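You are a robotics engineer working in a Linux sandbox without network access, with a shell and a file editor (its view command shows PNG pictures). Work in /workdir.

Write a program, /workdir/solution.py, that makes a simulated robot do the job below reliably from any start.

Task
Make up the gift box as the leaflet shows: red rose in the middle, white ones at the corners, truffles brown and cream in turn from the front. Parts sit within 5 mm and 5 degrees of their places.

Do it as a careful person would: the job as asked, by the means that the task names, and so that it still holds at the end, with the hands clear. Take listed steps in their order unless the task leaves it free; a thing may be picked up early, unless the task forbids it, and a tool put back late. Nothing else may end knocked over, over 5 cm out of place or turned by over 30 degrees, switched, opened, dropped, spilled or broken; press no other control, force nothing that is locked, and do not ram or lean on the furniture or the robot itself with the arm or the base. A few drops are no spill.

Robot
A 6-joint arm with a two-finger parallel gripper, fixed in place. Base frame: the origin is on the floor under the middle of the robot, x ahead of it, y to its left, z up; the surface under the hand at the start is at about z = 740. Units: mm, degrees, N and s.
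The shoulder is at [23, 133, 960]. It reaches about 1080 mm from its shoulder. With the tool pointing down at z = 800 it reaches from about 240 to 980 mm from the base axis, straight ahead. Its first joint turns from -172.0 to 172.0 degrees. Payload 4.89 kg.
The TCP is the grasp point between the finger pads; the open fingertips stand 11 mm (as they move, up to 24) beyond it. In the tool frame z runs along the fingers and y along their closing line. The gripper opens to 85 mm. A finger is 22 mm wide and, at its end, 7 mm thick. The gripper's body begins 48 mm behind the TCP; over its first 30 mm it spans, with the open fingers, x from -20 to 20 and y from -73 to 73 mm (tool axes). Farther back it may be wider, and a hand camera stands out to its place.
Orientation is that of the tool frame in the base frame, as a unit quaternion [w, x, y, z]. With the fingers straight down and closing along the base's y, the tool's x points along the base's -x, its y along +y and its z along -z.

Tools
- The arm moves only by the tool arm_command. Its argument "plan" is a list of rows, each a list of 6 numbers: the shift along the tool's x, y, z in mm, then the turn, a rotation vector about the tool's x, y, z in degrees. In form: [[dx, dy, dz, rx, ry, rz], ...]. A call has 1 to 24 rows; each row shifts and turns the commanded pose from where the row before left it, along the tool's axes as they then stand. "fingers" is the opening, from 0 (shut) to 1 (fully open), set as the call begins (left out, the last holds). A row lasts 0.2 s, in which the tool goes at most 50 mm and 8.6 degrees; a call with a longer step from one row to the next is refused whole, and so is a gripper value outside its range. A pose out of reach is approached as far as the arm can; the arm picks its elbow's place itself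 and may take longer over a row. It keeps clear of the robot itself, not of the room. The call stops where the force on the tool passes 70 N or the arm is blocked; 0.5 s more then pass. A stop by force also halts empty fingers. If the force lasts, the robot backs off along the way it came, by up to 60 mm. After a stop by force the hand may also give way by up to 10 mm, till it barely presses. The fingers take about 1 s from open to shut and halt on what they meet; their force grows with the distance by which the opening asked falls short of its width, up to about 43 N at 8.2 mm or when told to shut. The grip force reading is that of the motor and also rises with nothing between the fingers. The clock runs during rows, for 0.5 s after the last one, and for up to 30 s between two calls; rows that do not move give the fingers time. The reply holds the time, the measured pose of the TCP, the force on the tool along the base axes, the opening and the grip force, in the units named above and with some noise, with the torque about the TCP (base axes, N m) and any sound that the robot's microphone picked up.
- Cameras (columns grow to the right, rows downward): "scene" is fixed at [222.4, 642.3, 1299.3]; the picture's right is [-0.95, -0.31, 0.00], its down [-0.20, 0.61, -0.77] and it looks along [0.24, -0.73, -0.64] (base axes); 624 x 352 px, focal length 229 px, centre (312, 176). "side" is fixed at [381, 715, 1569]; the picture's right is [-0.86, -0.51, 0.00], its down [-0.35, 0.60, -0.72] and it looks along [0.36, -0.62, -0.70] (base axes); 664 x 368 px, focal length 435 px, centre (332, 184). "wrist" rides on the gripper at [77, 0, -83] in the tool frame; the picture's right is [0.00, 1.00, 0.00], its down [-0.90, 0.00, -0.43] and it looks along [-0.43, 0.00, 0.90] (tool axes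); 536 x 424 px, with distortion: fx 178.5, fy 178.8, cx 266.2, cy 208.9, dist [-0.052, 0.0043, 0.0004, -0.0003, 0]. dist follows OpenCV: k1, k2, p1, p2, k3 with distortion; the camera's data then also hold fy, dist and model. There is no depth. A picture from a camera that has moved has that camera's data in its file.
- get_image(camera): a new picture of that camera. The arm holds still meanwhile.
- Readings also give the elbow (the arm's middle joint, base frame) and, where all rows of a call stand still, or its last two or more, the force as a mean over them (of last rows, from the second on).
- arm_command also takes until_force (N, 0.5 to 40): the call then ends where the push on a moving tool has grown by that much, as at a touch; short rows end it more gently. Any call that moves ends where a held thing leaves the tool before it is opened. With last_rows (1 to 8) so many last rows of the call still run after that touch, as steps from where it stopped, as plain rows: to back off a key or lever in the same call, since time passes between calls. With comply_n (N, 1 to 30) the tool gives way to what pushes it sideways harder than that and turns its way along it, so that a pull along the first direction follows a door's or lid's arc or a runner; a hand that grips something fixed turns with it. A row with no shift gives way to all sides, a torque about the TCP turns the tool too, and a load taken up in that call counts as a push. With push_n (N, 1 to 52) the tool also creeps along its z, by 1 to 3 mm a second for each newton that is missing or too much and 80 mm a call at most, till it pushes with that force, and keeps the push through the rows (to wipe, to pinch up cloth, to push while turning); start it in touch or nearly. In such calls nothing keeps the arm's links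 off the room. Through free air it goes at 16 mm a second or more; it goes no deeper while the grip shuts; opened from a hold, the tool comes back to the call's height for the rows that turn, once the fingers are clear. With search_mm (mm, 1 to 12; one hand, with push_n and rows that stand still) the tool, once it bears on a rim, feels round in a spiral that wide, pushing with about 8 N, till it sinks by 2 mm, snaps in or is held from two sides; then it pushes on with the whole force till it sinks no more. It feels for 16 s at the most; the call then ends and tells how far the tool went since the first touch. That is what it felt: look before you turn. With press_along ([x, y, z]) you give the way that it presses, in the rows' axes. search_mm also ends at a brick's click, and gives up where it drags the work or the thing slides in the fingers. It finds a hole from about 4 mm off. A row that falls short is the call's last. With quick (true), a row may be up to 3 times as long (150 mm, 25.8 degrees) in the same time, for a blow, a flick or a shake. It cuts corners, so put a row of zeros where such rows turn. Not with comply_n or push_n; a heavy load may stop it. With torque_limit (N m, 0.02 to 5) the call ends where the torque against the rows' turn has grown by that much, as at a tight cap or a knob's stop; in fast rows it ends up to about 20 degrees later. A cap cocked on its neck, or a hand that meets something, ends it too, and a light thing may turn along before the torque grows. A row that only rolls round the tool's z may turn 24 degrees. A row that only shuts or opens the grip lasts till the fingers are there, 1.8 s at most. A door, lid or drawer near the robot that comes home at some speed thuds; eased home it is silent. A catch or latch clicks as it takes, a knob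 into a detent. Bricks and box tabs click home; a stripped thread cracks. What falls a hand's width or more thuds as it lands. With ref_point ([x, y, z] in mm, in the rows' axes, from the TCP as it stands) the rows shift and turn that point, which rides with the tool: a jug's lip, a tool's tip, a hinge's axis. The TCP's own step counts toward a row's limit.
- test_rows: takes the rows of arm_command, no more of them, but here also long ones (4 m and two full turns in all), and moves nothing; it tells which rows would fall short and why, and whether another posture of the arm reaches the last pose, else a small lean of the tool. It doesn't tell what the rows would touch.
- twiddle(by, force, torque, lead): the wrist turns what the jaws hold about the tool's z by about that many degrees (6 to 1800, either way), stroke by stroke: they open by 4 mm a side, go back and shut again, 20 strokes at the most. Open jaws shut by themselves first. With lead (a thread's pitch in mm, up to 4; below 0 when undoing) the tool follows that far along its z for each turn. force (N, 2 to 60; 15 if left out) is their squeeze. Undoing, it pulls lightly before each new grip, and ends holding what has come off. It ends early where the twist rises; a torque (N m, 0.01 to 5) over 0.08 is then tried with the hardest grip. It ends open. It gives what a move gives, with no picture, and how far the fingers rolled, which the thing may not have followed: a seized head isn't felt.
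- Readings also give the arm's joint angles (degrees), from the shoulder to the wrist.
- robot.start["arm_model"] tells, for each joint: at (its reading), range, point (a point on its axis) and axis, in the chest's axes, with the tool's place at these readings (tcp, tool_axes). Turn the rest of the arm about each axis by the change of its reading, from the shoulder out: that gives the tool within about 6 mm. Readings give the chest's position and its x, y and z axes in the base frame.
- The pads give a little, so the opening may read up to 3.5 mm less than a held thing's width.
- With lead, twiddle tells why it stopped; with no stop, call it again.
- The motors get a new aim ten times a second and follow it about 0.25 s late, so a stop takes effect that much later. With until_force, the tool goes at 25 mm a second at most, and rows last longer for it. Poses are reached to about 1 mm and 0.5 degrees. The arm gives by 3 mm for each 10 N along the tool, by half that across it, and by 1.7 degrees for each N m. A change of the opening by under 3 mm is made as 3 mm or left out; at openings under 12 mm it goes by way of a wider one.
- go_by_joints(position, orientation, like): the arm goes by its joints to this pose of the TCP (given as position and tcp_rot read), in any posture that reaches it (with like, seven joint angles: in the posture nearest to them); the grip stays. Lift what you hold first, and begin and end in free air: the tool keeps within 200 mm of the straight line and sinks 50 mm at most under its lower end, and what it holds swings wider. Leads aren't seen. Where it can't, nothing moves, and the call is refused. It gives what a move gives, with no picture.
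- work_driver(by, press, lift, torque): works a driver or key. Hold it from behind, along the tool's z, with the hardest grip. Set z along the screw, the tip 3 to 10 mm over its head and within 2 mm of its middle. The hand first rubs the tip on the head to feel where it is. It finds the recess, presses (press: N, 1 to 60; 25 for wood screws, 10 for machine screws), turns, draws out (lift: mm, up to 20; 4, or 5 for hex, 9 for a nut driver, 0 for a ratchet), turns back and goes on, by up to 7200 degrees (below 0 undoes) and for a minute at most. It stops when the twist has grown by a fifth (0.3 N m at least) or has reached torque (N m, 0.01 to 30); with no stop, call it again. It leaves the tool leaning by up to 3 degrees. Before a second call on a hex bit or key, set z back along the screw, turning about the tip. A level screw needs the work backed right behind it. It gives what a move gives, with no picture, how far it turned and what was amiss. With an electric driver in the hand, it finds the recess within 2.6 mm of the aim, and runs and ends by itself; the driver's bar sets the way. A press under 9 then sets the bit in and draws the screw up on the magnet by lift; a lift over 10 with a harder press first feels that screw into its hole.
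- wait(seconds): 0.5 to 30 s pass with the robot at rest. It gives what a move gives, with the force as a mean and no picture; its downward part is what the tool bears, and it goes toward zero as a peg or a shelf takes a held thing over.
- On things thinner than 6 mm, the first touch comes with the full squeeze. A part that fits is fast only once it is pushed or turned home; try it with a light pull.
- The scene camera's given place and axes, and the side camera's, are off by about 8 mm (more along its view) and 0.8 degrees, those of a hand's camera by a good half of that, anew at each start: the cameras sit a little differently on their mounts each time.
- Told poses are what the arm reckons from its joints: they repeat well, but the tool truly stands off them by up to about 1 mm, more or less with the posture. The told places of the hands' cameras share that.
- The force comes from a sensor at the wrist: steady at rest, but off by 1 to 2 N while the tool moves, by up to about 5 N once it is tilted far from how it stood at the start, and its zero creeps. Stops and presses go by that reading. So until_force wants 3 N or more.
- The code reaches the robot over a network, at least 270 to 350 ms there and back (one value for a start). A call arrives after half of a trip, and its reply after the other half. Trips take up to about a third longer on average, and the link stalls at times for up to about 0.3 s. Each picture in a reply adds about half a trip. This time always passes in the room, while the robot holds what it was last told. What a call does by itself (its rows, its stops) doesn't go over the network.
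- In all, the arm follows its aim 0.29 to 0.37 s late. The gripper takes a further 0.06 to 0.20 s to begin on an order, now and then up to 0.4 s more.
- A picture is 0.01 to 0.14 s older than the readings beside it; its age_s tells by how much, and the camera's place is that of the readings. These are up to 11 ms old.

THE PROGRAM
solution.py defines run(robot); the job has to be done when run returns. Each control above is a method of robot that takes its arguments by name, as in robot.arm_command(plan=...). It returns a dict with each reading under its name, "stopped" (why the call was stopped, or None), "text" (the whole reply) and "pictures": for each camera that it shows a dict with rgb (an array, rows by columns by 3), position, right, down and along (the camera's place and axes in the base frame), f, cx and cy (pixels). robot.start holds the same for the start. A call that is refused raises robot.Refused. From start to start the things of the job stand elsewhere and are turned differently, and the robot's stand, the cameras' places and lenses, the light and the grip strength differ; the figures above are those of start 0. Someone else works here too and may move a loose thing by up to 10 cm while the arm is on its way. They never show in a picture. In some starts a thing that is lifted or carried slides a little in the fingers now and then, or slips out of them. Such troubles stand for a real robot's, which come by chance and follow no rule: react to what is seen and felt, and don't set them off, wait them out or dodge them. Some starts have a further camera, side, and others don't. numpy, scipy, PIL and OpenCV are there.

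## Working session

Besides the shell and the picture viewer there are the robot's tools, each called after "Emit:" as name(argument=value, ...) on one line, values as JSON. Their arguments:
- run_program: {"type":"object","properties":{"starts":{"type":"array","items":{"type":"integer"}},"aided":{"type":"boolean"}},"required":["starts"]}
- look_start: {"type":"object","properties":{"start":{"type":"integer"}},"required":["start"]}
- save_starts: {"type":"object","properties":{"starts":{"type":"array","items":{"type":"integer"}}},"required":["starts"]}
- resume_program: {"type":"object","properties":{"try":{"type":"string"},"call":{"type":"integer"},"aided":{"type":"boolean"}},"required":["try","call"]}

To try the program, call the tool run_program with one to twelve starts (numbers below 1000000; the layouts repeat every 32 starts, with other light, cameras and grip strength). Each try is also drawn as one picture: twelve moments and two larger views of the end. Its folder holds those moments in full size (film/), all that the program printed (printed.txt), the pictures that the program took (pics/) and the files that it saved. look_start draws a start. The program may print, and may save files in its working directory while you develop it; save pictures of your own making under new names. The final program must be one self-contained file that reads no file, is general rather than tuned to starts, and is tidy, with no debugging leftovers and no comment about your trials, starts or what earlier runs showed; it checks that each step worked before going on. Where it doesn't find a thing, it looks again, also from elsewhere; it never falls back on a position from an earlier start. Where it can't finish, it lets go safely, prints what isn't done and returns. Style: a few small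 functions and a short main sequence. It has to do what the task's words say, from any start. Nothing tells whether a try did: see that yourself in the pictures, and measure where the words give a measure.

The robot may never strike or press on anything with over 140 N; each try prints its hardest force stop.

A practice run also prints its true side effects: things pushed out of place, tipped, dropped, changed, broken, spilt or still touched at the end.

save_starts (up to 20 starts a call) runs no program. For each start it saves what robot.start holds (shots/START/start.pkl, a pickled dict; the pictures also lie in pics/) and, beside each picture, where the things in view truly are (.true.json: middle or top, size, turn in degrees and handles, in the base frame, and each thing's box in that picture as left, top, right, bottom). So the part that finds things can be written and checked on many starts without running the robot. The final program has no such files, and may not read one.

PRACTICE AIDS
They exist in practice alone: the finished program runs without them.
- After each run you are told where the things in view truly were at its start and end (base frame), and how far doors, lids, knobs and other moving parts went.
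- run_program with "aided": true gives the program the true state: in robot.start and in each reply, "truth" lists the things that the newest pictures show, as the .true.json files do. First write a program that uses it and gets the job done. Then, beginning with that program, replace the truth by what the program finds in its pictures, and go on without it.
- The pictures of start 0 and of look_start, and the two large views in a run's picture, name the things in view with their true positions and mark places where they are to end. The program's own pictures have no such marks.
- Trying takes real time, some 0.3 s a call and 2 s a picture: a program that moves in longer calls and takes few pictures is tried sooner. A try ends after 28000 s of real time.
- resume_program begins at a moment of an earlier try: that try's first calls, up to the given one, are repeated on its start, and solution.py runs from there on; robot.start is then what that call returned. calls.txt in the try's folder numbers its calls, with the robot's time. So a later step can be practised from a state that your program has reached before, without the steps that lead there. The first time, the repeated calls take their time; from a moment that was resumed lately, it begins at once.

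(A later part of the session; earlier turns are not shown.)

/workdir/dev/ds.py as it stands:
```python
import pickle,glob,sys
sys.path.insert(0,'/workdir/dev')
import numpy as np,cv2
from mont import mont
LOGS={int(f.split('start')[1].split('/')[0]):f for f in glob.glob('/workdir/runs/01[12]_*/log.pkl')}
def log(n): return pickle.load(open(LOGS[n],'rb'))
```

Emit:
run_program(starts=[285,286,287,288,289,290,291,292,293,294,295,296])

```text
start 285: the program ran to its end; ended at 1458 s after 717 calls; force stops 0; side effects: none; picture: runs/053_start285/film.png
truly, at the start (base frame, mm): wooden gift box middle [826.0, -19.0, 770.0], turned -89.0 degrees; plywood divider middle [651.0, -28.0, 771.0], turned -9.0 degrees; plastic liner middle [705.0, -273.0, 758.0], turned -82.0 degrees; foam bar middle [1016.0, -434.0, 762.0], turned -120.0 degrees; foam bar middle [1005.0, -234.0, 762.0], turned 4.0 degrees; foam bar middle [847.0, -437.0, 762.0], turned 0.0 degrees; short rose middle [802.0, 341.0, 795.0], turned -80.0 degrees; short rose middle [876.0, 357.0, 795.0], turned -40.0 degrees; short rose middle [754.0, 180.0, 795.0], turned 0.0 degrees; short rose middle [826.0, 194.0, 795.0], turned 40.0 degrees; short rose middle [904.0, 205.0, 795.0], turned 80.0 degrees; short rose middle [724.0, 328.0, 795.0], turned 120.0 degrees; short rose middle [887.0, 280.0, 795.0], turned 160.0 degrees; short rose middle [739.0, 253.0, 795.0], turned -160.0 degrees; short rose middle [814.0, 266.0, 795.0], turned -120.0 degrees; truffle insert middle [677.0, -490.0, 765.0], turned -8.0 degrees
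truly, at the end (base frame, mm): wooden gift box middle [826.0, -19.0, 770.0], turned -89.0 degrees; plywood divider middle [827.0, -75.0, 773.0], turned -89.0 degrees; plastic liner middle [826.0, 21.0, 766.0], turned -89.0 degrees; foam bar middle [824.0, 20.0, 774.0], turned -89.0 degrees; foam bar middle [880.0, 21.0, 774.0], turned 92.0 degrees; foam bar middle [769.0, 19.0, 774.0], turned 91.0 degrees; short rose middle [769.0, 75.0, 801.0], turned -30.0 degrees; short rose middle [768.0, 21.0, 801.0], turned -40.0 degrees; short rose middle [879.0, 78.0, 801.0], turned -25.0 degrees; short rose middle [824.0, -35.0, 801.0], turned -40.0 degrees; short rose middle [824.0, 20.0, 801.0], turned 146.0 degrees; short rose middle [826.0, 75.0, 801.0], turned 141.0 degrees; short rose middle [771.0, -38.0, 801.0], turned 151.0 degrees; short rose middle [881.0, 20.0, 801.0], turned 140.0 degrees; short rose middle [882.0, -36.0, 801.0], turned 150.0 degrees; truffle insert middle [828.0, -115.0, 773.0], turned -89.0 degrees
[314] card: the part slipped out of the fingers; [354] card: no card is in sight; [394] card: no card is in sight; [441] card: no card is in sight; [465] card: the card stays out of reach; [467] card: the card stays out of reach; [469] card: the card stays out of reach; [471] card: the card stays out of reach;

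start 286: the program ran to its end; ended at 1038 s after 492 calls; force stops 0; side effects: none; picture: runs/053_start286/film.png
truly, at the start (base frame, mm): wooden gift box middle [684.0, -297.0, 770.0], turned -135.0 degrees; plywood divider middle [501.0, -239.0, 771.0], turned -69.0 degrees; plastic liner middle [397.0, -421.0, 758.0], turned -134.0 degrees; foam bar middle [596.0, -495.0, 762.0], turned -50.0 degrees; foam bar middle [568.0, -647.0, 762.0], turned 122.0 degrees; foam bar middle [484.0, -774.0, 762.0], turned -169.0 degrees; short rose middle [939.0, -43.0, 795.0], turned -150.0 degrees; short rose middle [979.0, -108.0, 795.0], turned -110.0 degrees; short rose middle [772.0, -53.0, 795.0], turned -70.0 degrees; short rose middle [809.0, -116.0, 795.0], turned -30.0 degrees; short rose middle [846.0, -186.0, 795.0], turned 10.0 degrees; short rose middle [900.0, 25.0, 795.0], turned 50.0 degrees; short rose middle [911.0, -144.0, 795.0], turned 90.0 degrees; short rose middle [835.0, -15.0, 795.0], turned 130.0 degrees; short rose middle [873.0, -80.0, 795.0], turned 170.0 degrees; truffle insert middle [216.0, -568.0, 765.0], turned -40.0 degrees
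truly, at the end (base frame, mm): wooden gift box middle [684.0, -297.0, 770.0], turned -135.0 degrees; plywood divider middle [645.0, -337.0, 773.0], turned -135.0 degrees; plastic liner middle [712.0, -270.0, 766.0], turned -135.0 degrees; foam bar middle [673.0, -232.0, 774.0], turned -135.0 degrees; foam bar middle [752.0, -309.0, 774.0], turned 46.0 degrees; foam bar middle [712.0, -270.0, 774.0], turned -135.0 degrees; short rose middle [633.0, -273.0, 801.0], turned 103.0 degrees; short rose middle [673.0, -232.0, 801.0], turned -88.0 degrees; short rose middle [792.0, -270.0, 801.0], turned -71.0 degrees; short rose middle [752.0, -310.0, 801.0], turned -86.0 degrees; short rose middle [714.0, -272.0, 801.0], turned 89.0 degrees; short rose middle [672.0, -312.0, 801.0], turned 95.0 degrees; short rose middle [711.0, -192.0, 801.0], turned 106.0 degrees; short rose middle [753.0, -231.0, 801.0], turned 93.0 degrees; short rose middle [712.0, -350.0, 801.0], turned 104.0 degrees; truffle insert middle [618.0, -365.0, 773.0], turned -135.0 degrees
[492] The gift box is made up.;

start 287: the program ran to its end; ended at 1079 s after 521 calls; force stops 0; side effects: none; picture: runs/053_start287/film.png
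truly, at the start (base frame, mm): wooden gift box middle [755.0, 115.0, 770.0], turned -87.0 degrees; plywood divider middle [602.0, 37.0, 771.0], turned -12.0 degrees; plastic liner middle [653.0, -157.0, 758.0], turned -92.0 degrees; foam bar middle [879.0, -101.0, 762.0], turned 8.0 degrees; foam bar middle [913.0, -187.0, 762.0], turned 4.0 degrees; foam bar middle [869.0, -365.0, 762.0], turned 30.0 degrees; short rose middle [791.0, 471.0, 795.0], turned -94.0 degrees; short rose middle [867.0, 468.0, 795.0], turned -54.0 degrees; short rose middle [706.0, 326.0, 795.0], turned -14.0 degrees; short rose middle [779.0, 322.0, 795.0], turned 26.0 degrees; short rose middle [857.0, 314.0, 795.0], turned 66.0 degrees; short rose middle [712.0, 476.0, 795.0], turned 106.0 degrees; short rose middle [859.0, 391.0, 795.0], turned 146.0 degrees; short rose middle [709.0, 400.0, 795.0], turned -174.0 degrees; short rose middle [785.0, 395.0, 795.0], turned -134.0 degrees; truffle insert middle [645.0, -364.0, 765.0], turned -23.0 degrees
truly, at the end (base frame, mm): wooden gift box middle [755.0, 115.0, 770.0], turned -87.0 degrees; plywood divider middle [759.0, 59.0, 773.0], turned -86.0 degrees; plastic liner middle [751.0, 153.0, 766.0], turned -86.0 degrees; foam bar middle [697.0, 150.0, 774.0], turned -87.0 degrees; foam bar middle [807.0, 156.0, 774.0], turned 93.0 degrees; foam bar middle [751.0, 152.0, 774.0], turned 93.0 degrees; short rose middle [695.0, 206.0, 801.0], turned -27.0 degrees; short rose middle [697.0, 150.0, 801.0], turned -41.0 degrees; short rose middle [804.0, 213.0, 801.0], turned -23.0 degrees; short rose middle [747.0, 210.0, 801.0], turned -38.0 degrees; short rose middle [753.0, 152.0, 801.0], turned 139.0 degrees; short rose middle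 [754.0, 95.0, 801.0], turned 144.0 degrees; short rose middle [700.0, 93.0, 801.0], turned 157.0 degrees; short rose middle [807.0, 154.0, 801.0], turned 140.0 degrees; short rose middle [811.0, 99.0, 801.0], turned 149.0 degrees; truffle insert middle [761.0, 19.0, 773.0], turned -86.0 degrees
[57] liner: the liner is no longer there; [521] The gift box is made up.;

start 288: the program ran to its end; ended at 1266 s after 581 calls; force stops 0; side effects: none; picture: runs/053_start288/film.png
truly, at the start (base frame, mm): wooden gift box middle [757.0, 39.0, 770.0], turned -90.0 degrees; plywood divider middle [603.0, 87.0, 771.0], turned 14.0 degrees; plastic liner middle [646.0, -205.0, 758.0], turned -91.0 degrees; foam bar middle [849.0, -140.0, 762.0], turned -1.0 degrees; foam bar middle [906.0, -274.0, 762.0], turned -30.0 degrees; foam bar middle [881.0, -438.0, 762.0], turned -51.0 degrees; short rose middle [760.0, 441.0, 795.0], turned -70.0 degrees; short rose middle [831.0, 469.0, 795.0], turned -30.0 degrees; short rose middle [740.0, 275.0, 795.0], turned 10.0 degrees; short rose middle [809.0, 300.0, 795.0], turned 50.0 degrees; short rose middle [884.0, 324.0, 795.0], turned 90.0 degrees; short rose middle [686.0, 415.0, 795.0], turned 130.0 degrees; short rose middle [855.0, 396.0, 795.0], turned 170.0 degrees; short rose middle [714.0, 343.0, 795.0], turned -150.0 degrees; short rose middle [785.0, 369.0, 795.0], turned -110.0 degrees; truffle insert middle [640.0, -478.0, 765.0], turned 133.0 degrees
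truly, at the end (base frame, mm): wooden gift box middle [757.0, 39.0, 770.0], turned -90.0 degrees; plywood divider middle [757.0, -18.0, 773.0], turned -90.0 degrees; plastic liner middle [757.0, 79.0, 766.0], turned -90.0 degrees; foam bar middle [702.0, 78.0, 774.0], turned 90.0 degrees; foam bar middle [814.0, 78.0, 774.0], turned -90.0 degrees; foam bar middle [758.0, 77.0, 774.0], turned -90.0 degrees; short rose middle [703.0, 134.0, 801.0], turned -30.0 degrees; short rose middle [702.0, 77.0, 801.0], turned -41.0 degrees; short rose middle [815.0, 134.0, 801.0], turned -27.0 degrees; short rose middle [755.0, 23.0, 801.0], turned -40.0 degrees; short rose middle [760.0, 77.0, 801.0], turned 141.0 degrees; short rose middle [760.0, 132.0, 801.0], turned 140.0 degrees; short rose middle [702.0, 21.0, 801.0], turned 143.0 degrees; short rose middle [814.0, 76.0, 801.0], turned 137.0 degrees; short rose middle [813.0, 21.0, 801.0], turned 149.0 degrees; truffle insert middle [757.0, -57.0, 773.0], turned -90.0 degrees
[79] divider: the divider does not go in; [581] The gift box is made up.;

start 289: the program ran to its end; ended at 1193 s after 544 calls; force stops 0; side effects: none; picture: runs/053_start289/film.png
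truly, at the start (base frame, mm): wooden gift box middle [732.0, -60.0, 770.0], turned -86.0 degrees; plywood divider middle [574.0, -88.0, 771.0], turned 1.0 degrees; plastic liner middle [577.0, -341.0, 758.0], turned -89.0 degrees; foam bar middle [802.0, -267.0, 762.0], turned -5.0 degrees; foam bar middle [862.0, -372.0, 762.0], turned -21.0 degrees; foam bar middle [824.0, -526.0, 762.0], turned -17.0 degrees; short rose middle [745.0, 352.0, 795.0], turned -79.0 degrees; short rose middle [819.0, 368.0, 795.0], turned -39.0 degrees; short rose middle [698.0, 190.0, 795.0], turned 1.0 degrees; short rose middle [771.0, 204.0, 795.0], turned 41.0 degrees; short rose middle [848.0, 216.0, 795.0], turned 81.0 degrees; short rose middle [667.0, 337.0, 795.0], turned 121.0 degrees; short rose middle [831.0, 291.0, 795.0], turned 161.0 degrees; short rose middle [683.0, 262.0, 795.0], turned -159.0 degrees; short rose middle [758.0, 276.0, 795.0], turned -119.0 degrees; truffle insert middle [592.0, -579.0, 765.0], turned 166.0 degrees
truly, at the end (base frame, mm): wooden gift box middle [732.0, -60.0, 770.0], turned -86.0 degrees; plywood divider middle [735.0, -115.0, 773.0], turned 95.0 degrees; plastic liner middle [730.0, -20.0, 766.0], turned -86.0 degrees; foam bar middle [675.0, -25.0, 774.0], turned 94.0 degrees; foam bar middle [785.0, -17.0, 774.0], turned -85.0 degrees; foam bar middle [730.0, -21.0, 774.0], turned 94.0 degrees; short rose middle [672.0, 32.0, 801.0], turned -27.0 degrees; short rose middle [676.0, -26.0, 801.0], turned -37.0 degrees; short rose middle [779.0, 38.0, 801.0], turned -23.0 degrees; short rose middle [732.0, -77.0, 801.0], turned -37.0 degrees; short rose middle [729.0, -22.0, 801.0], turned 143.0 degrees; short rose middle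 [726.0, 33.0, 801.0], turned 144.0 degrees; short rose middle [679.0, -82.0, 801.0], turned 154.0 degrees; short rose middle [785.0, -17.0, 801.0], turned 143.0 degrees; short rose middle [789.0, -73.0, 801.0], turned 152.0 degrees; truffle insert middle [739.0, -155.0, 773.0], turned -86.0 degrees
[544] The gift box is made up.;

start 290: the program ran to its end; ended at 1167 s after 559 calls; force stops 0; side effects: none; picture: runs/053_start290/film.png
truly, at the start (base frame, mm): wooden gift box middle [770.0, 48.0, 770.0], turned -91.0 degrees; plywood divider middle [614.0, 51.0, 771.0], turned 9.0 degrees; plastic liner middle [658.0, -242.0, 758.0], turned -89.0 degrees; foam bar middle [850.0, -155.0, 762.0], turned 0.0 degrees; foam bar middle [858.0, -245.0, 762.0], turned -2.0 degrees; foam bar middle [1016.0, -376.0, 762.0], turned 122.0 degrees; short rose middle [775.0, 394.0, 795.0], turned -85.0 degrees; short rose middle [850.0, 403.0, 795.0], turned -45.0 degrees; short rose middle [713.0, 237.0, 795.0], turned -5.0 degrees; short rose middle [787.0, 245.0, 795.0], turned 35.0 degrees; short rose middle [865.0, 249.0, 795.0], turned 75.0 degrees; short rose middle [696.0, 387.0, 795.0], turned 115.0 degrees; short rose middle [855.0, 326.0, 795.0], turned 155.0 degrees; short rose middle [705.0, 311.0, 795.0], turned -165.0 degrees; short rose middle [781.0, 318.0, 795.0], turned -125.0 degrees; truffle insert middle [743.0, -457.0, 765.0], turned -98.0 degrees
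truly, at the end (base frame, mm): wooden gift box middle [770.0, 48.0, 770.0], turned -91.0 degrees; plywood divider middle [768.0, -8.0, 773.0], turned 89.0 degrees; plastic liner middle [771.0, 88.0, 766.0], turned -91.0 degrees; foam bar middle [714.0, 87.0, 774.0], turned -91.0 degrees; foam bar middle [825.0, 86.0, 774.0], turned 89.0 degrees; foam bar middle [770.0, 87.0, 774.0], turned 89.0 degrees; short rose middle [716.0, 143.0, 801.0], turned -33.0 degrees; short rose middle [712.0, 88.0, 801.0], turned -41.0 degrees; short rose middle [825.0, 143.0, 801.0], turned -27.0 degrees; short rose middle [767.0, 33.0, 801.0], turned -42.0 degrees; short rose middle [772.0, 87.0, 801.0], turned 141.0 degrees; short rose middle [772.0, 144.0, 801.0], turned 138.0 degrees; short rose middle [714.0, 29.0, 801.0], turned 144.0 degrees; short rose middle [826.0, 84.0, 801.0], turned 138.0 degrees; short rose middle [823.0, 29.0, 801.0], turned 148.0 degrees; truffle insert middle [768.0, -47.0, 773.0], turned -91.0 degrees
[559] The gift box is made up.;

start 291: the program ran to its end; ended at 1277 s after 594 calls; force stops 0; side effects: none; picture: runs/053_start291/film.png
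truly, at the start (base frame, mm): wooden gift box middle [694.0, -20.0, 770.0], turned -92.0 degrees; plywood divider middle [551.0, 16.0, 771.0], turned -14.0 degrees; plastic liner middle [585.0, -277.0, 758.0], turned -95.0 degrees; foam bar middle [789.0, -213.0, 762.0], turned 0.0 degrees; foam bar middle [839.0, -351.0, 762.0], turned -4.0 degrees; foam bar middle [841.0, -542.0, 762.0], turned -118.0 degrees; short rose middle [722.0, 345.0, 795.0], turned -90.0 degrees; short rose middle [798.0, 347.0, 795.0], turned -50.0 degrees; short rose middle [645.0, 196.0, 795.0], turned -10.0 degrees; short rose middle [719.0, 196.0, 795.0], turned 30.0 degrees; short rose middle [798.0, 192.0, 795.0], turned 70.0 degrees; short rose middle [643.0, 346.0, 795.0], turned 110.0 degrees; short rose middle [795.0, 270.0, 795.0], turned 150.0 degrees; short rose middle [645.0, 270.0, 795.0], turned -170.0 degrees; short rose middle [721.0, 269.0, 795.0], turned -130.0 degrees; truffle insert middle [603.0, -578.0, 765.0], turned -90.0 degrees
truly, at the end (base frame, mm): wooden gift box middle [694.0, -20.0, 770.0], turned -92.0 degrees; plywood divider middle [694.0, -76.0, 773.0], turned -92.0 degrees; plastic liner middle [696.0, 20.0, 766.0], turned -92.0 degrees; foam bar middle [640.0, 21.0, 774.0], turned -92.0 degrees; foam bar middle [749.0, 18.0, 774.0], turned 88.0 degrees; foam bar middle [694.0, 19.0, 774.0], turned -92.0 degrees; short rose middle [643.0, 75.0, 801.0], turned -33.0 degrees; short rose middle [638.0, 21.0, 801.0], turned -39.0 degrees; short rose middle [750.0, 75.0, 801.0], turned -28.0 degrees; short rose middle [692.0, -35.0, 801.0], turned -42.0 degrees; short rose middle [696.0, 20.0, 801.0], turned 136.0 degrees; short rose middle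 [697.0, 73.0, 801.0], turned 138.0 degrees; short rose middle [639.0, -36.0, 801.0], turned 148.0 degrees; short rose middle [750.0, 16.0, 801.0], turned 135.0 degrees; short rose middle [747.0, -39.0, 801.0], turned 146.0 degrees; truffle insert middle [692.0, -116.0, 773.0], turned -92.0 degrees
[148] insert: the insert is no longer there; [594] The gift box is made up.;

start 292: the program ran to its end; ended at 1194 s after 568 calls; force stops 0; side effects: none; picture: runs/053_start292/film.png
truly, at the start (base frame, mm): wooden gift box middle [831.0, 43.0, 770.0], turned -93.0 degrees; plywood divider middle [663.0, -9.0, 771.0], turned -18.0 degrees; plastic liner middle [701.0, -211.0, 758.0], turned -79.0 degrees; foam bar middle [875.0, -209.0, 762.0], turned 101.0 degrees; foam bar middle [821.0, -439.0, 762.0], turned -3.0 degrees; foam bar middle [974.0, -345.0, 762.0], turned -1.0 degrees; short rose middle [801.0, 387.0, 795.0], turned -92.0 degrees; short rose middle [877.0, 386.0, 795.0], turned -52.0 degrees; short rose middle [720.0, 239.0, 795.0], turned -12.0 degrees; short rose middle [794.0, 237.0, 795.0], turned 28.0 degrees; short rose middle [872.0, 232.0, 795.0], turned 68.0 degrees; short rose middle [722.0, 390.0, 795.0], turned 108.0 degrees; short rose middle [871.0, 309.0, 795.0], turned 148.0 degrees; short rose middle [721.0, 313.0, 795.0], turned -172.0 degrees; short rose middle [797.0, 310.0, 795.0], turned -132.0 degrees; truffle insert middle [702.0, -355.0, 765.0], turned -90.0 degrees
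truly, at the end (base frame, mm): wooden gift box middle [885.0, 36.0, 770.0], turned -94.0 degrees; plywood divider middle [882.0, -20.0, 773.0], turned -94.0 degrees; plastic liner middle [889.0, 75.0, 766.0], turned -94.0 degrees; foam bar middle [833.0, 79.0, 774.0], turned 86.0 degrees; foam bar middle [943.0, 71.0, 774.0], turned 87.0 degrees; foam bar middle [887.0, 73.0, 774.0], turned 86.0 degrees; short rose middle [838.0, 134.0, 801.0], turned -35.0 degrees; short rose middle [831.0, 79.0, 801.0], turned -46.0 degrees; short rose middle [948.0, 126.0, 801.0], turned -31.0 degrees; short rose middle [881.0, 19.0, 801.0], turned -45.0 degrees; short rose middle [887.0, 73.0, 801.0], turned 135.0 degrees; short rose middle [890.0, 129.0, 801.0], turned 136.0 degrees; short rose middle [828.0, 22.0, 801.0], turned 144.0 degrees; short rose middle [944.0, 69.0, 801.0], turned 134.0 degrees; short rose middle [938.0, 14.0, 801.0], turned 144.0 degrees; truffle insert middle [880.0, -59.0, 773.0], turned -94.0 degrees
[45] divider: the part slipped out of the fingers; [568] The gift box is made up.;

start 293: the program ran to its end; ended at 1092 s after 512 calls; force stops 0; side effects: none; picture: runs/053_start293/film.png
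truly, at the start (base frame, mm): wooden gift box middle [778.0, -74.0, 770.0], turned -98.0 degrees; plywood divider middle [591.0, -156.0, 771.0], turned 0.0 degrees; plastic liner middle [633.0, -374.0, 758.0], turned -87.0 degrees; foam bar middle [869.0, -294.0, 762.0], turned -13.0 degrees; foam bar middle [874.0, -419.0, 762.0], turned 1.0 degrees; foam bar middle [769.0, -618.0, 762.0], turned -91.0 degrees; short rose middle [787.0, 285.0, 795.0], turned -79.0 degrees; short rose middle [861.0, 301.0, 795.0], turned -39.0 degrees; short rose middle [742.0, 123.0, 795.0], turned 1.0 degrees; short rose middle [814.0, 137.0, 795.0], turned 41.0 degrees; short rose middle [892.0, 150.0, 795.0], turned 81.0 degrees; short rose middle [710.0, 269.0, 795.0], turned 121.0 degrees; short rose middle [874.0, 225.0, 795.0], turned 161.0 degrees; short rose middle [726.0, 195.0, 795.0], turned -159.0 degrees; short rose middle [801.0, 209.0, 795.0], turned -119.0 degrees; truffle insert middle [628.0, -538.0, 765.0], turned 82.0 degrees
truly, at the end (base frame, mm): wooden gift box middle [778.0, -75.0, 770.0], turned -98.0 degrees; plywood divider middle [769.0, -131.0, 773.0], turned 82.0 degrees; plastic liner middle [785.0, -35.0, 766.0], turned -98.0 degrees; foam bar middle [728.0, -29.0, 774.0], turned -98.0 degrees; foam bar middle [838.0, -43.0, 774.0], turned 82.0 degrees; foam bar middle [784.0, -36.0, 774.0], turned -98.0 degrees; short rose middle [738.0, 27.0, 801.0], turned -39.0 degrees; short rose middle [729.0, -30.0, 801.0], turned -48.0 degrees; short rose middle [846.0, 14.0, 801.0], turned -35.0 degrees; short rose middle [777.0, -93.0, 801.0], turned -49.0 degrees; short rose middle [786.0, -37.0, 801.0], turned 132.0 degrees; short rose middle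 [793.0, 17.0, 801.0], turned 130.0 degrees; short rose middle [720.0, -85.0, 801.0], turned 141.0 degrees; short rose middle [839.0, -45.0, 801.0], turned 130.0 degrees; short rose middle [830.0, -99.0, 801.0], turned 141.0 degrees; truffle insert middle [765.0, -170.0, 773.0], turned -98.0 degrees
[512] The gift box is made up.;

start 294: the program ran to its end; ended at 1101 s after 528 calls; force stops 0; side effects: none; picture: runs/053_start294/film.png
truly, at the start (base frame, mm): wooden gift box middle [707.0, -51.0, 770.0], turned -88.0 degrees; plywood divider middle [539.0, -98.0, 771.0], turned -6.0 degrees; plastic liner middle [584.0, -305.0, 758.0], turned -85.0 degrees; foam bar middle [810.0, -242.0, 762.0], turned -3.0 degrees; foam bar middle [821.0, -352.0, 762.0], turned -13.0 degrees; foam bar middle [782.0, -547.0, 762.0], turned -157.0 degrees; short rose middle [714.0, 297.0, 795.0], turned -97.0 degrees; short rose middle [789.0, 290.0, 795.0], turned -57.0 degrees; short rose middle [621.0, 157.0, 795.0], turned -17.0 degrees; short rose middle [695.0, 149.0, 795.0], turned 23.0 degrees; short rose middle [773.0, 137.0, 795.0], turned 63.0 degrees; short rose middle [636.0, 306.0, 795.0], turned 103.0 degrees; short rose middle [778.0, 214.0, 795.0], turned 143.0 degrees; short rose middle [629.0, 230.0, 795.0], turned -177.0 degrees; short rose middle [704.0, 221.0, 795.0], turned -137.0 degrees; truffle insert middle [600.0, -568.0, 765.0], turned -153.0 degrees
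truly, at the end (base frame, mm): wooden gift box middle [707.0, -51.0, 770.0], turned -88.0 degrees; plywood divider middle [711.0, -107.0, 773.0], turned -88.0 degrees; plastic liner middle [706.0, -12.0, 766.0], turned -88.0 degrees; foam bar middle [650.0, -15.0, 774.0], turned -88.0 degrees; foam bar middle [762.0, -10.0, 774.0], turned 93.0 degrees; foam bar middle [706.0, -12.0, 774.0], turned -88.0 degrees; short rose middle [763.0, -66.0, 801.0], turned 151.0 degrees; short rose middle [651.0, -15.0, 801.0], turned -39.0 degrees; short rose middle [651.0, -70.0, 801.0], turned -25.0 degrees; short rose middle [706.0, -67.0, 801.0], turned -40.0 degrees; short rose middle [707.0, -11.0, 801.0], turned 139.0 degrees; short rose middle [705.0, 42.0, 801.0], turned 141.0 degrees; short rose middle [649.0, 40.0, 801.0], turned 148.0 degrees; short rose middle [763.0, -11.0, 801.0], turned 141.0 degrees; short rose middle [760.0, 45.0, 801.0], turned 151.0 degrees; truffle insert middle [711.0, -146.0, 773.0], turned -88.0 degrees
[528] The gift box is made up.;

start 295: the program ran to its end; ended at 1150 s after 556 calls; force stops 0; side effects: none; picture: runs/053_start295/film.png
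truly, at the start (base frame, mm): wooden gift box middle [774.0, 65.0, 770.0], turned -102.0 degrees; plywood divider middle [592.0, 114.0, 771.0], turned -9.0 degrees; plastic liner middle [649.0, -248.0, 758.0], turned -81.0 degrees; foam bar middle [890.0, -169.0, 762.0], turned 4.0 degrees; foam bar middle [944.0, -324.0, 762.0], turned 124.0 degrees; foam bar middle [827.0, -412.0, 762.0], turned 92.0 degrees; short rose middle [784.0, 432.0, 795.0], turned -78.0 degrees; short rose middle [858.0, 449.0, 795.0], turned -38.0 degrees; short rose middle [740.0, 270.0, 795.0], turned 2.0 degrees; short rose middle [812.0, 285.0, 795.0], turned 42.0 degrees; short rose middle [890.0, 298.0, 795.0], turned 82.0 degrees; short rose middle [707.0, 416.0, 795.0], turned 122.0 degrees; short rose middle [871.0, 373.0, 795.0], turned 162.0 degrees; short rose middle [724.0, 342.0, 795.0], turned -158.0 degrees; short rose middle [798.0, 357.0, 795.0], turned -118.0 degrees; truffle insert middle [635.0, -431.0, 765.0], turned 113.0 degrees
truly, at the end (base frame, mm): wooden gift box middle [774.0, 65.0, 770.0], turned -102.0 degrees; plywood divider middle [763.0, 10.0, 773.0], turned -102.0 degrees; plastic liner middle [781.0, 104.0, 766.0], turned -102.0 degrees; foam bar middle [729.0, 115.0, 774.0], turned -102.0 degrees; foam bar middle [782.0, 103.0, 774.0], turned 78.0 degrees; foam bar middle [836.0, 92.0, 774.0], turned 79.0 degrees; short rose middle [742.0, 169.0, 801.0], turned -42.0 degrees; short rose middle [729.0, 114.0, 801.0], turned -53.0 degrees; short rose middle [848.0, 148.0, 801.0], turned -40.0 degrees; short rose middle [770.0, 49.0, 801.0], turned -51.0 degrees; short rose middle [785.0, 102.0, 801.0], turned 133.0 degrees; short rose middle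 [793.0, 156.0, 801.0], turned 127.0 degrees; short rose middle [717.0, 59.0, 801.0], turned 135.0 degrees; short rose middle [837.0, 93.0, 801.0], turned 127.0 degrees; short rose middle [824.0, 37.0, 801.0], turned 139.0 degrees; truffle insert middle [756.0, -28.0, 773.0], turned -102.0 degrees
[556] The gift box is made up.;

start 296: the program ran to its end; ended at 1125 s after 541 calls; force stops 0; side effects: none; picture: runs/053_start296/film.png
truly, at the start (base frame, mm): wooden gift box middle [609.0, -519.0, 770.0], turned -128.0 degrees; plywood divider middle [496.0, -396.0, 771.0], turned -69.0 degrees; plastic liner middle [296.0, -624.0, 758.0], turned -116.0 degrees; foam bar middle [494.0, -720.0, 762.0], turned -43.0 degrees; foam bar middle [411.0, -809.0, 762.0], turned -20.0 degrees; foam bar middle [388.0, -950.0, 762.0], turned 139.0 degrees; short rose middle [855.0, -261.0, 795.0], turned -137.0 degrees; short rose middle [908.0, -315.0, 795.0], turned -97.0 degrees; short rose middle [694.0, -309.0, 795.0], turned -57.0 degrees; short rose middle [745.0, -363.0, 795.0], turned -17.0 degrees; short rose middle [796.0, -422.0, 795.0], turned 23.0 degrees; short rose middle [801.0, -204.0, 795.0], turned 63.0 degrees; short rose middle [850.0, -366.0, 795.0], turned 103.0 degrees; short rose middle [746.0, -258.0, 795.0], turned 143.0 degrees; short rose middle [798.0, -313.0, 795.0], turned -177.0 degrees; truffle insert middle [168.0, -874.0, 765.0], turned -151.0 degrees
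truly, at the end (base frame, mm): wooden gift box middle [609.0, -519.0, 770.0], turned -128.0 degrees; plywood divider middle [575.0, -564.0, 773.0], turned -128.0 degrees; plastic liner middle [631.0, -488.0, 766.0], turned -128.0 degrees; foam bar middle [587.0, -454.0, 774.0], turned 52.0 degrees; foam bar middle [675.0, -523.0, 774.0], turned 52.0 degrees; foam bar middle [630.0, -488.0, 774.0], turned -128.0 degrees; short rose middle [622.0, -410.0, 801.0], turned -69.0 degrees; short rose middle [587.0, -454.0, 801.0], turned -82.0 degrees; short rose middle [710.0, -479.0, 801.0], turned -66.0 degrees; short rose middle [594.0, -531.0, 801.0], turned -80.0 degrees; short rose middle [628.0, -487.0, 801.0], turned -77.0 degrees; short rose middle [665.0, -444.0, 801.0], turned 102.0 degrees; short rose middle [552.0, -499.0, 801.0], turned 111.0 degrees; short rose middle [675.0, -526.0, 801.0], turned 100.0 degrees; short rose middle [640.0, -569.0, 801.0], turned 110.0 degrees; truffle insert middle [551.0, -594.0, 773.0], turned -128.0 degrees
[541] The gift box is made up.;
```

```bash
cd /workdir; awk '/INSTALL card/{f=1} /INSTALL red/{f=0} f' runs/053_start285/log.txt | cut -c1-220 | head -70; ls runs/053_start285/ runs/053_start285/film; ls runs/053_start285/pics | head -100 | tr '\n' ' '
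```

```text
[304 682s] INSTALL card
[306 686s]     search pale [[(617.7 -21.4 746.5 y-9.3) 1.00]]
[306 686s]   plan_grip card pale(617.7 -21.4 746.5 y-9.3)1.00 -> [(617.7 -21.4 810.8 y-99.3) (617.7 -21.4 746.5 y-9.3)] 
[307 688s]    grip 20.0 -> 19.9 f0.0 F[0.5, 0.3, -0.4]
[309 692s]     search pale [[(618.5 -27.5 746.5 y-9.8) 0.99]]
[309 692s]     fit pale by (0.0 0.0 0.0 y-0.0) 1.00
[311 699s]   enter (617.7 -21.4 810.8 y-99.3) 20 -> 0.64 
[312 700s]    grip 0.0 -> 1.7 f29.0 F[0.1, 1.0, -0.2]
[313 702s]    STOP stopped in row 3: the held thing left the tool; the commande  [616.8, -22.2, 856.3] [0.2, 1.0, -1.0] [-0.13, 0.03, -0.02] 0.0
[314 703s]    grip 0.0 -> 0.0 f28.6 F[0.3, 0.9, -1.2]
[314 703s] PRINT card: the part slipped out of the fingers
[324 729s]   survey [card red rose white rose] 740 9 -> None wood(604.4 -99.9 746.0 y-0.3)0.67 wood(720.1 -607.9 746.0 y-90.0)0.69 wood(591.7 -522.3 746.0 y-0.2)0.61 wood(786.5 -607.9 746.0 y89.9)0.55 wood(871.9 -608.0 7
[326 736s]     search pale []
[328 738s]     search pale []
[330 741s]     search pale []
[332 743s]     search pale []
[334 746s]     search pale []
[336 748s]     search pale []
[346 773s]   survey [card red rose white rose] 860 -9 -> None wood(604.4 -99.9 746.0 y-0.3)0.67 wood(720.1 -607.9 746.0 y-90.0)0.69 wood(591.7 -522.3 746.0 y-0.2)0.61 wood(786.5 -607.9 746.0 y89.9)0.55 wood(871.9 -608.0 
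[348 782s]     search pale []
[350 784s]     search pale []
[352 786s]     search pale [[(759.2 109.7 746.5 y-90.2) 0.92]]
[354 788s]     search pale []
[354 788s] PRINT card: no card is in sight
[364 814s]   survey [card red rose white rose] 740 9 -> None wood(604.4 -99.9 746.0 y-0.3)0.67 wood(720.1 -607.9 746.0 y-90.0)0.69 wood(591.7 -522.3 746.0 y-0.2)0.61 wood(786.5 -607.9 746.0 y89.9)0.55 wood(871.9 -608.0 7
[366 822s]     search pale []
[368 824s]     search pale []
[370 826s]     search pale []
[372 829s]     search pale [[(765.8 -73.4 746.5 y-86.3) 0.88]]
[374 831s]     search pale []
[376 834s]     search pale []
[386 859s]   survey [card red rose white rose] 860 -9 -> None wood(604.4 -99.9 746.0 y-0.3)0.67 wood(720.1 -607.9 746.0 y-90.0)0.69 wood(591.7 -522.3 746.0 y-0.2)0.61 wood(786.5 -607.9 746.0 y89.9)0.55 wood(871.9 -608.0 
[388 867s]     search pale [[(756.5 108.7 746.5 y-90.9) 0.92]]
[390 869s]     search pale []
[392 872s]     search pale []
[394 874s]     search pale []
[394 874s] PRINT card: no card is in sight
[404 898s]   survey [card red rose white rose] 740 9 -> None wood(604.4 -99.9 746.0 y-0.3)0.67 wood(720.1 -607.9 746.0 y-90.0)0.69 wood(591.7 -522.3 746.0 y-0.2)0.61 wood(786.5 -607.9 746.0 y89.9)0.55 wood(871.9 -608.0 7
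[406 906s]     search pale []
[408 908s]     search pale []
[410 911s]     search pale []
[412 913s]     search pale []
[414 916s]     search pale [[(751.8 191.8 746.5 y76.7) 0.93] [(888.6 270.6 746.5 y59.9) 0.91]]
[416 918s]     search pale []
[418 920s]     search pale []
[428 944s]   survey [card red rose white rose] 860 -9 -> None wood(604.4 -99.9 746.0 y-0.3)0.67 wood(720.1 -607.9 746.0 y-90.0)0.69 wood(591.7 -522.3 746.0 y-0.2)0.61 wood(786.5 -607.9 746.0 y89.9)0.55 wood(871.9 -608.0 
[431 955s]     search pale []
[433 958s]     search pale []
[435 960s]     search pale []
[437 962s]     search pale []
[439 965s]     search pale []
[441 967s]     search pale []
[441 967s] PRINT card: no card is in sight
[451 991s]   survey [card red rose white rose] 740 9 -> None wood(604.4 -99.9 746.0 y-0.3)0.67 wood(720.1 -607.9 746.0 y-90.0)0.69 wood(591.7 -522.3 746.0 y-0.2)0.61 wood(786.5 -607.9 746.0 y89.9)0.55 wood(871.9 -608.0 7
[453 1000s]     search pale [[(752.7 191.0 746.5 y76.2) 0.92]]
[455 1002s]     search pale []
[457 1004s]     search pale []
[459 1007s]     search pale []
[461 1009s]     search pale []
[463 1012s]     search pale [[(1029.1 251.6 746.5 y-18.2) 0.91]]
[465 1014s]     search pale [[(1033.1 253.2 746.5 y-16.3) 1.00] [(1106.1 182.1 746.5 y-23.4) 0.90]]
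[465 1014s]   plan_grip card pale(1033.1 253.2 746.5 y-16.3)1.00 -> [None None] 
[465 1014s] PRINT card: the card stays out of reach
[467 1016s]     search pale [[(1033.3 253.5 746.5 y-15.9) 1.00] [(1106.2 182.2 746.5 y-23.7) 0.90]]
[467 1016s]   plan_grip card pale(1033.3 253.5 746.5 y-15.9)1.00 -> [None None] 
[467 1016s] PRINT card: the card stays out of reach
[469 1018s]     search pale [[(1032.7 253.3 746.5 y-17.6) 1.00] [(1106.1 182.0 746.5 y-23.8) 0.90]]
[469 1018s]   plan_grip card pale(1032.7 253.3 746.5 y-17.6)1.00 -> [None None] 
[469 1018s] PRINT card: the card stays out of reach
[471 1020s]     search pale [[(1033.2 253.5 746.5 y-15.9) 1.00] [(1106.8 182.1 746.5 y-23.9) 0.90]]
runs/053_start285/:
calls.txt
film
film.png
log.txt
pics
pics.pkl
printed.txt
solution.py
states.pkl

runs/053_start285/film:
00_0s.png
01_49s.png
02_107s.png
03_179s.png
04_254s.png
05_356s.png
06_490s.png
07_676s.png
08_882s.png
09_1087s.png
10_1273s.png
11_1458s.png
000_scene.json 000_scene.png 000_side.json 000_side.png 000_wrist.json 000_wrist.png 002_wrist.json 002_wrist.png 005_wrist.json 005_wrist.png 009_wrist.json 009_wrist.png 012_wrist.json 012_wrist.png 014_wrist.json 014_wrist.png 017_wrist.json 017_wrist.png 019_wrist.json 019_wrist.png 022_wrist.json 022_wrist.png 025_wrist.json 025_wrist.png 028_wrist.json 028_wrist.png 031_wrist.json 031_wrist.png 034_wrist.json 034_wrist.png 037_wrist.json 037_wrist.png 042_wrist.json 042_wrist.png 054_wrist.json 054_wrist.png 062_wrist.json 062_wrist.png 065_wrist.json 065_wrist.png 068_wrist.json 068_wrist.png 078_wrist.json 078_wrist.png 090_wrist.json 090_wrist.png 092_wrist.json 092_wrist.png 097_wrist.json 097_wrist.png 105_wrist.json 105_wrist.png 112_wrist.json 112_wrist.png 114_wrist.json 114_wrist.png 125_wrist.json 125_wrist.png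 127_wrist.json 127_wrist.png 136_wrist.json 136_wrist.png 138_wrist.json 138_wrist.png 143_wrist.json 143_wrist.png 153_wrist.json 153_wrist.png 162_wrist.json 162_wrist.png 164_wrist.json 164_wrist.png 174_wrist.json 174_wrist.png 176_wrist.json 176_wrist.png 185_wrist.json 185_wrist.png 187_wrist.json 187_wrist.png 196_wrist.json 196_wrist.png 198_wrist.json 198_wrist.png 203_wrist.json 203_wrist.png 213_wrist.json 213_wrist.png 222_wrist.json 222_wrist.png 225_wrist.json 225_wrist.png 228_wrist.json 228_wrist.png 238_wrist.json 238_wrist.png 249_wrist.json 249_wrist.png 251_wrist.json 251_wrist.png 
```

View /workdir/runs/053_start285/film.png

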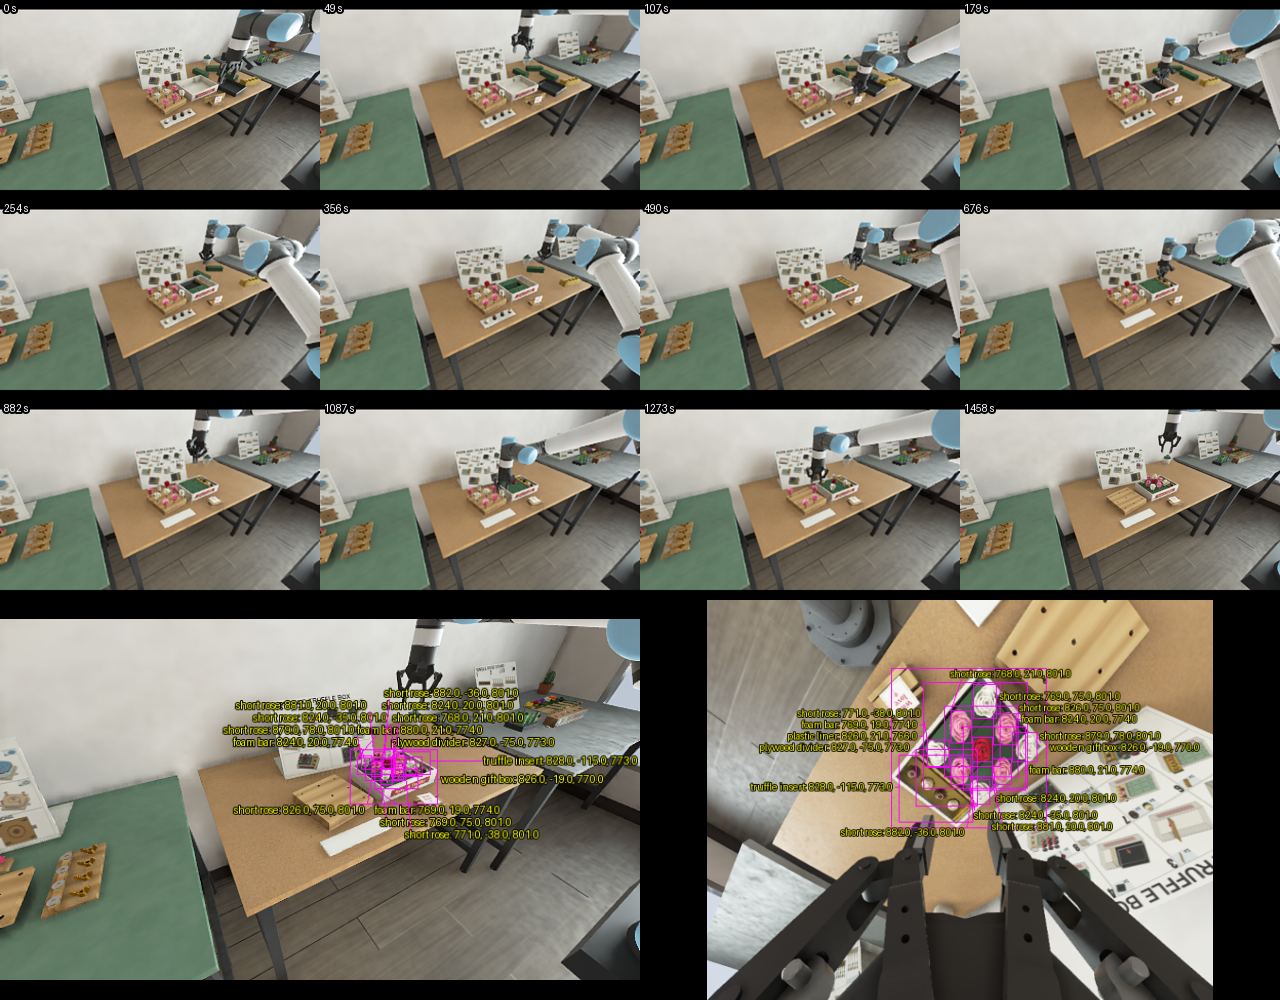

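```bash
cd /workdir && cat dev/lib.py | head -60; python3 -c "
from PIL import Image
ims=[Image.open(f'runs/053_start285/pics/{n:03d}_wrist.png').convert('RGB') for n in (306,309,326,328)]
W=Image.new('RGB',(536*2,424*2))
for i,m in enumerate(ims): W.paste(m,((i%2)*536,(i//2)*424))
W.save('tmp/v.png')"; grep -c slipped runs/0[345]*/log.txt | grep -v ':0' | tr '\n' ' '; grep -h slipped runs/0[345]*/log.txt | awk '{print $4,$5}' | sort | uniq -c
```

```text
import sys,glob,pickle,time
sys.path.insert(0,'/workdir/dev')
for f in sorted(glob.glob('/workdir/src/p[0-9]_*.py')): exec(compile(open(f).read(),f,'exec'))
from ds import LOGS,log,mont
np.set_printoptions(precision=2,suppress=True,linewidth=160)
def tpose(t): return flat(*t['centre'][:2],t['foot_top_z'][0],t['yaw'])
def draw(view,shape,pose,im=None,s=2,col=(0,255,255)):
    if im is None: im=cv2.resize(view.rgb[...,::-1].clip(0,255).astype(np.uint8),None,fx=s,fy=s,interpolation=cv2.INTER_CUBIC)
    if shape is None: return im
    t=Trace(view,shape,pose,1.5); P=carry(pose,t.points); ok=(abs(t.misfit(pose))<1)&(t.strength>.5)
    for u,o,se in zip(view.project(P),ok,t.seen): cv2.circle(im,tuple(((u+.5)*s-.5).round().astype(int)),1,col if o else (0,0,255) if se else (255,0,0),-1)
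    return im
import json
def old(run,pic,gap=30):
    f=glob.glob(f'/workdir/runs/{run}_*/pics/{pic:03d}_wrist.png')[0]; c=json.load(open(f[:-4]+'.json')); c['rgb']=cv2.imread(f)[...,::-1].copy(); c['dist']=np.array(c['dist'])
    v=View(c,np.eye(4),gap,nudge(np.load('/workdir/tmp/m0.npy')))
    C=frame([77,0,-83],np.array([[0,1,0],[-.903,0,-.43],[-.43,0,.903]]).T); v.tool=v.told@inv(C); return v
def rect(v,plane,r,g=.2,grid=10,crop=None):
    rgb,_=v.top_view(plane,r,g); im=np.ascontiguousarray(rgb[::-1,:,::-1].clip(0,255).astype(np.uint8)); c=im.shape[0]//2
    for x in range(-200,201,grid):
        for y in range(-200,201,grid): cv2.drawMarker(im,(int(round(c+x/g)),int(round(c-y/g))),(0,0,255) if x==0 or y==0 else (255,0,0),0,4)
    return im if crop is None else im[c-int(crop/g):c+int(crop/g)]
_PK={}
def pk(run):
    d=glob.glob(f'/workdir/runs/{run}*')[0]
    if d not in _PK: _PK[d]=pickle.load(open(d+'/pics.pkl','rb'))
    return d,_PK[d]
def vw(run,n,bal=1):
    d,P=pk(run); r=P[n]; f=sorted(glob.glob(f'{d}/pics/*_wrist.png'),key=lambda f:int(f.split('/')[-1].split('_')[0]))[1+list(P).index(n)]; c=json.load(open(f[:-4]+'.json')); c['rgb']=cv2.imread(f)[...,::-1].copy(); c['dist']=np.array(c['dist'])
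    return View(c,r['tool'],r['gap'],r['mount'],gains(run) if bal else 1),r
_G={}
def gains(run):
    d,P=pk(run)
    if d not in _G:
        ks=sorted(P); _G[d]=P[ks[-1]].get('gains')
        if _G[d] is None:
            box=P[ks[10]]['box']; T=[]
            for n in ks[1:7]:
                v,r=vw(run,n,0); v.pose=v.told@P[ks[10]]['mount']; T.append(v.pixels(v.project(carry(box,BOX.patches))))
            _G[d]=(PAINT/np.median(np.vstack(T),axis=0))**1.2
    return _G[d]
runs/032_start123/log.txt:1 runs/032_start126/log.txt:2 runs/032_start136/log.txt:1 runs/035_start134/log.txt:1 runs/043_start169/log.txt:1 runs/043_start184/log.txt:1 runs/046_start198/log.txt:1 runs/049_start209/log.txt:2 runs/049_start211/log.txt:1 runs/049_start215/log.txt:2 runs/050_start258/log.txt:2 runs/050_start265/log.txt:2 runs/053_start285/log.txt:1 runs/053_start292/log.txt:1       2 card: the
      6 divider: the
      7 foam bar:
      2 insert: the
      1 liner: the
      1 white rose:Traceback (most recent call last):
  File "<string>", line 3, in <module>
    ims=[Image.open(f'runs/053_start285/pics/{n:03d}_wrist.png').convert('RGB') for n in (306,309,326,328)]
         ~~~~~~~~~~^^^^^^^^^^^^^^^^^^^^^^^^^^^^^^^^^^^^^^^^^^^^^
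    fp = builtins.open(filename, "rb")
FileNotFoundError: [Errno 2] No such file or directory: 'runs/053_start285/pics/306_wrist.png'
```

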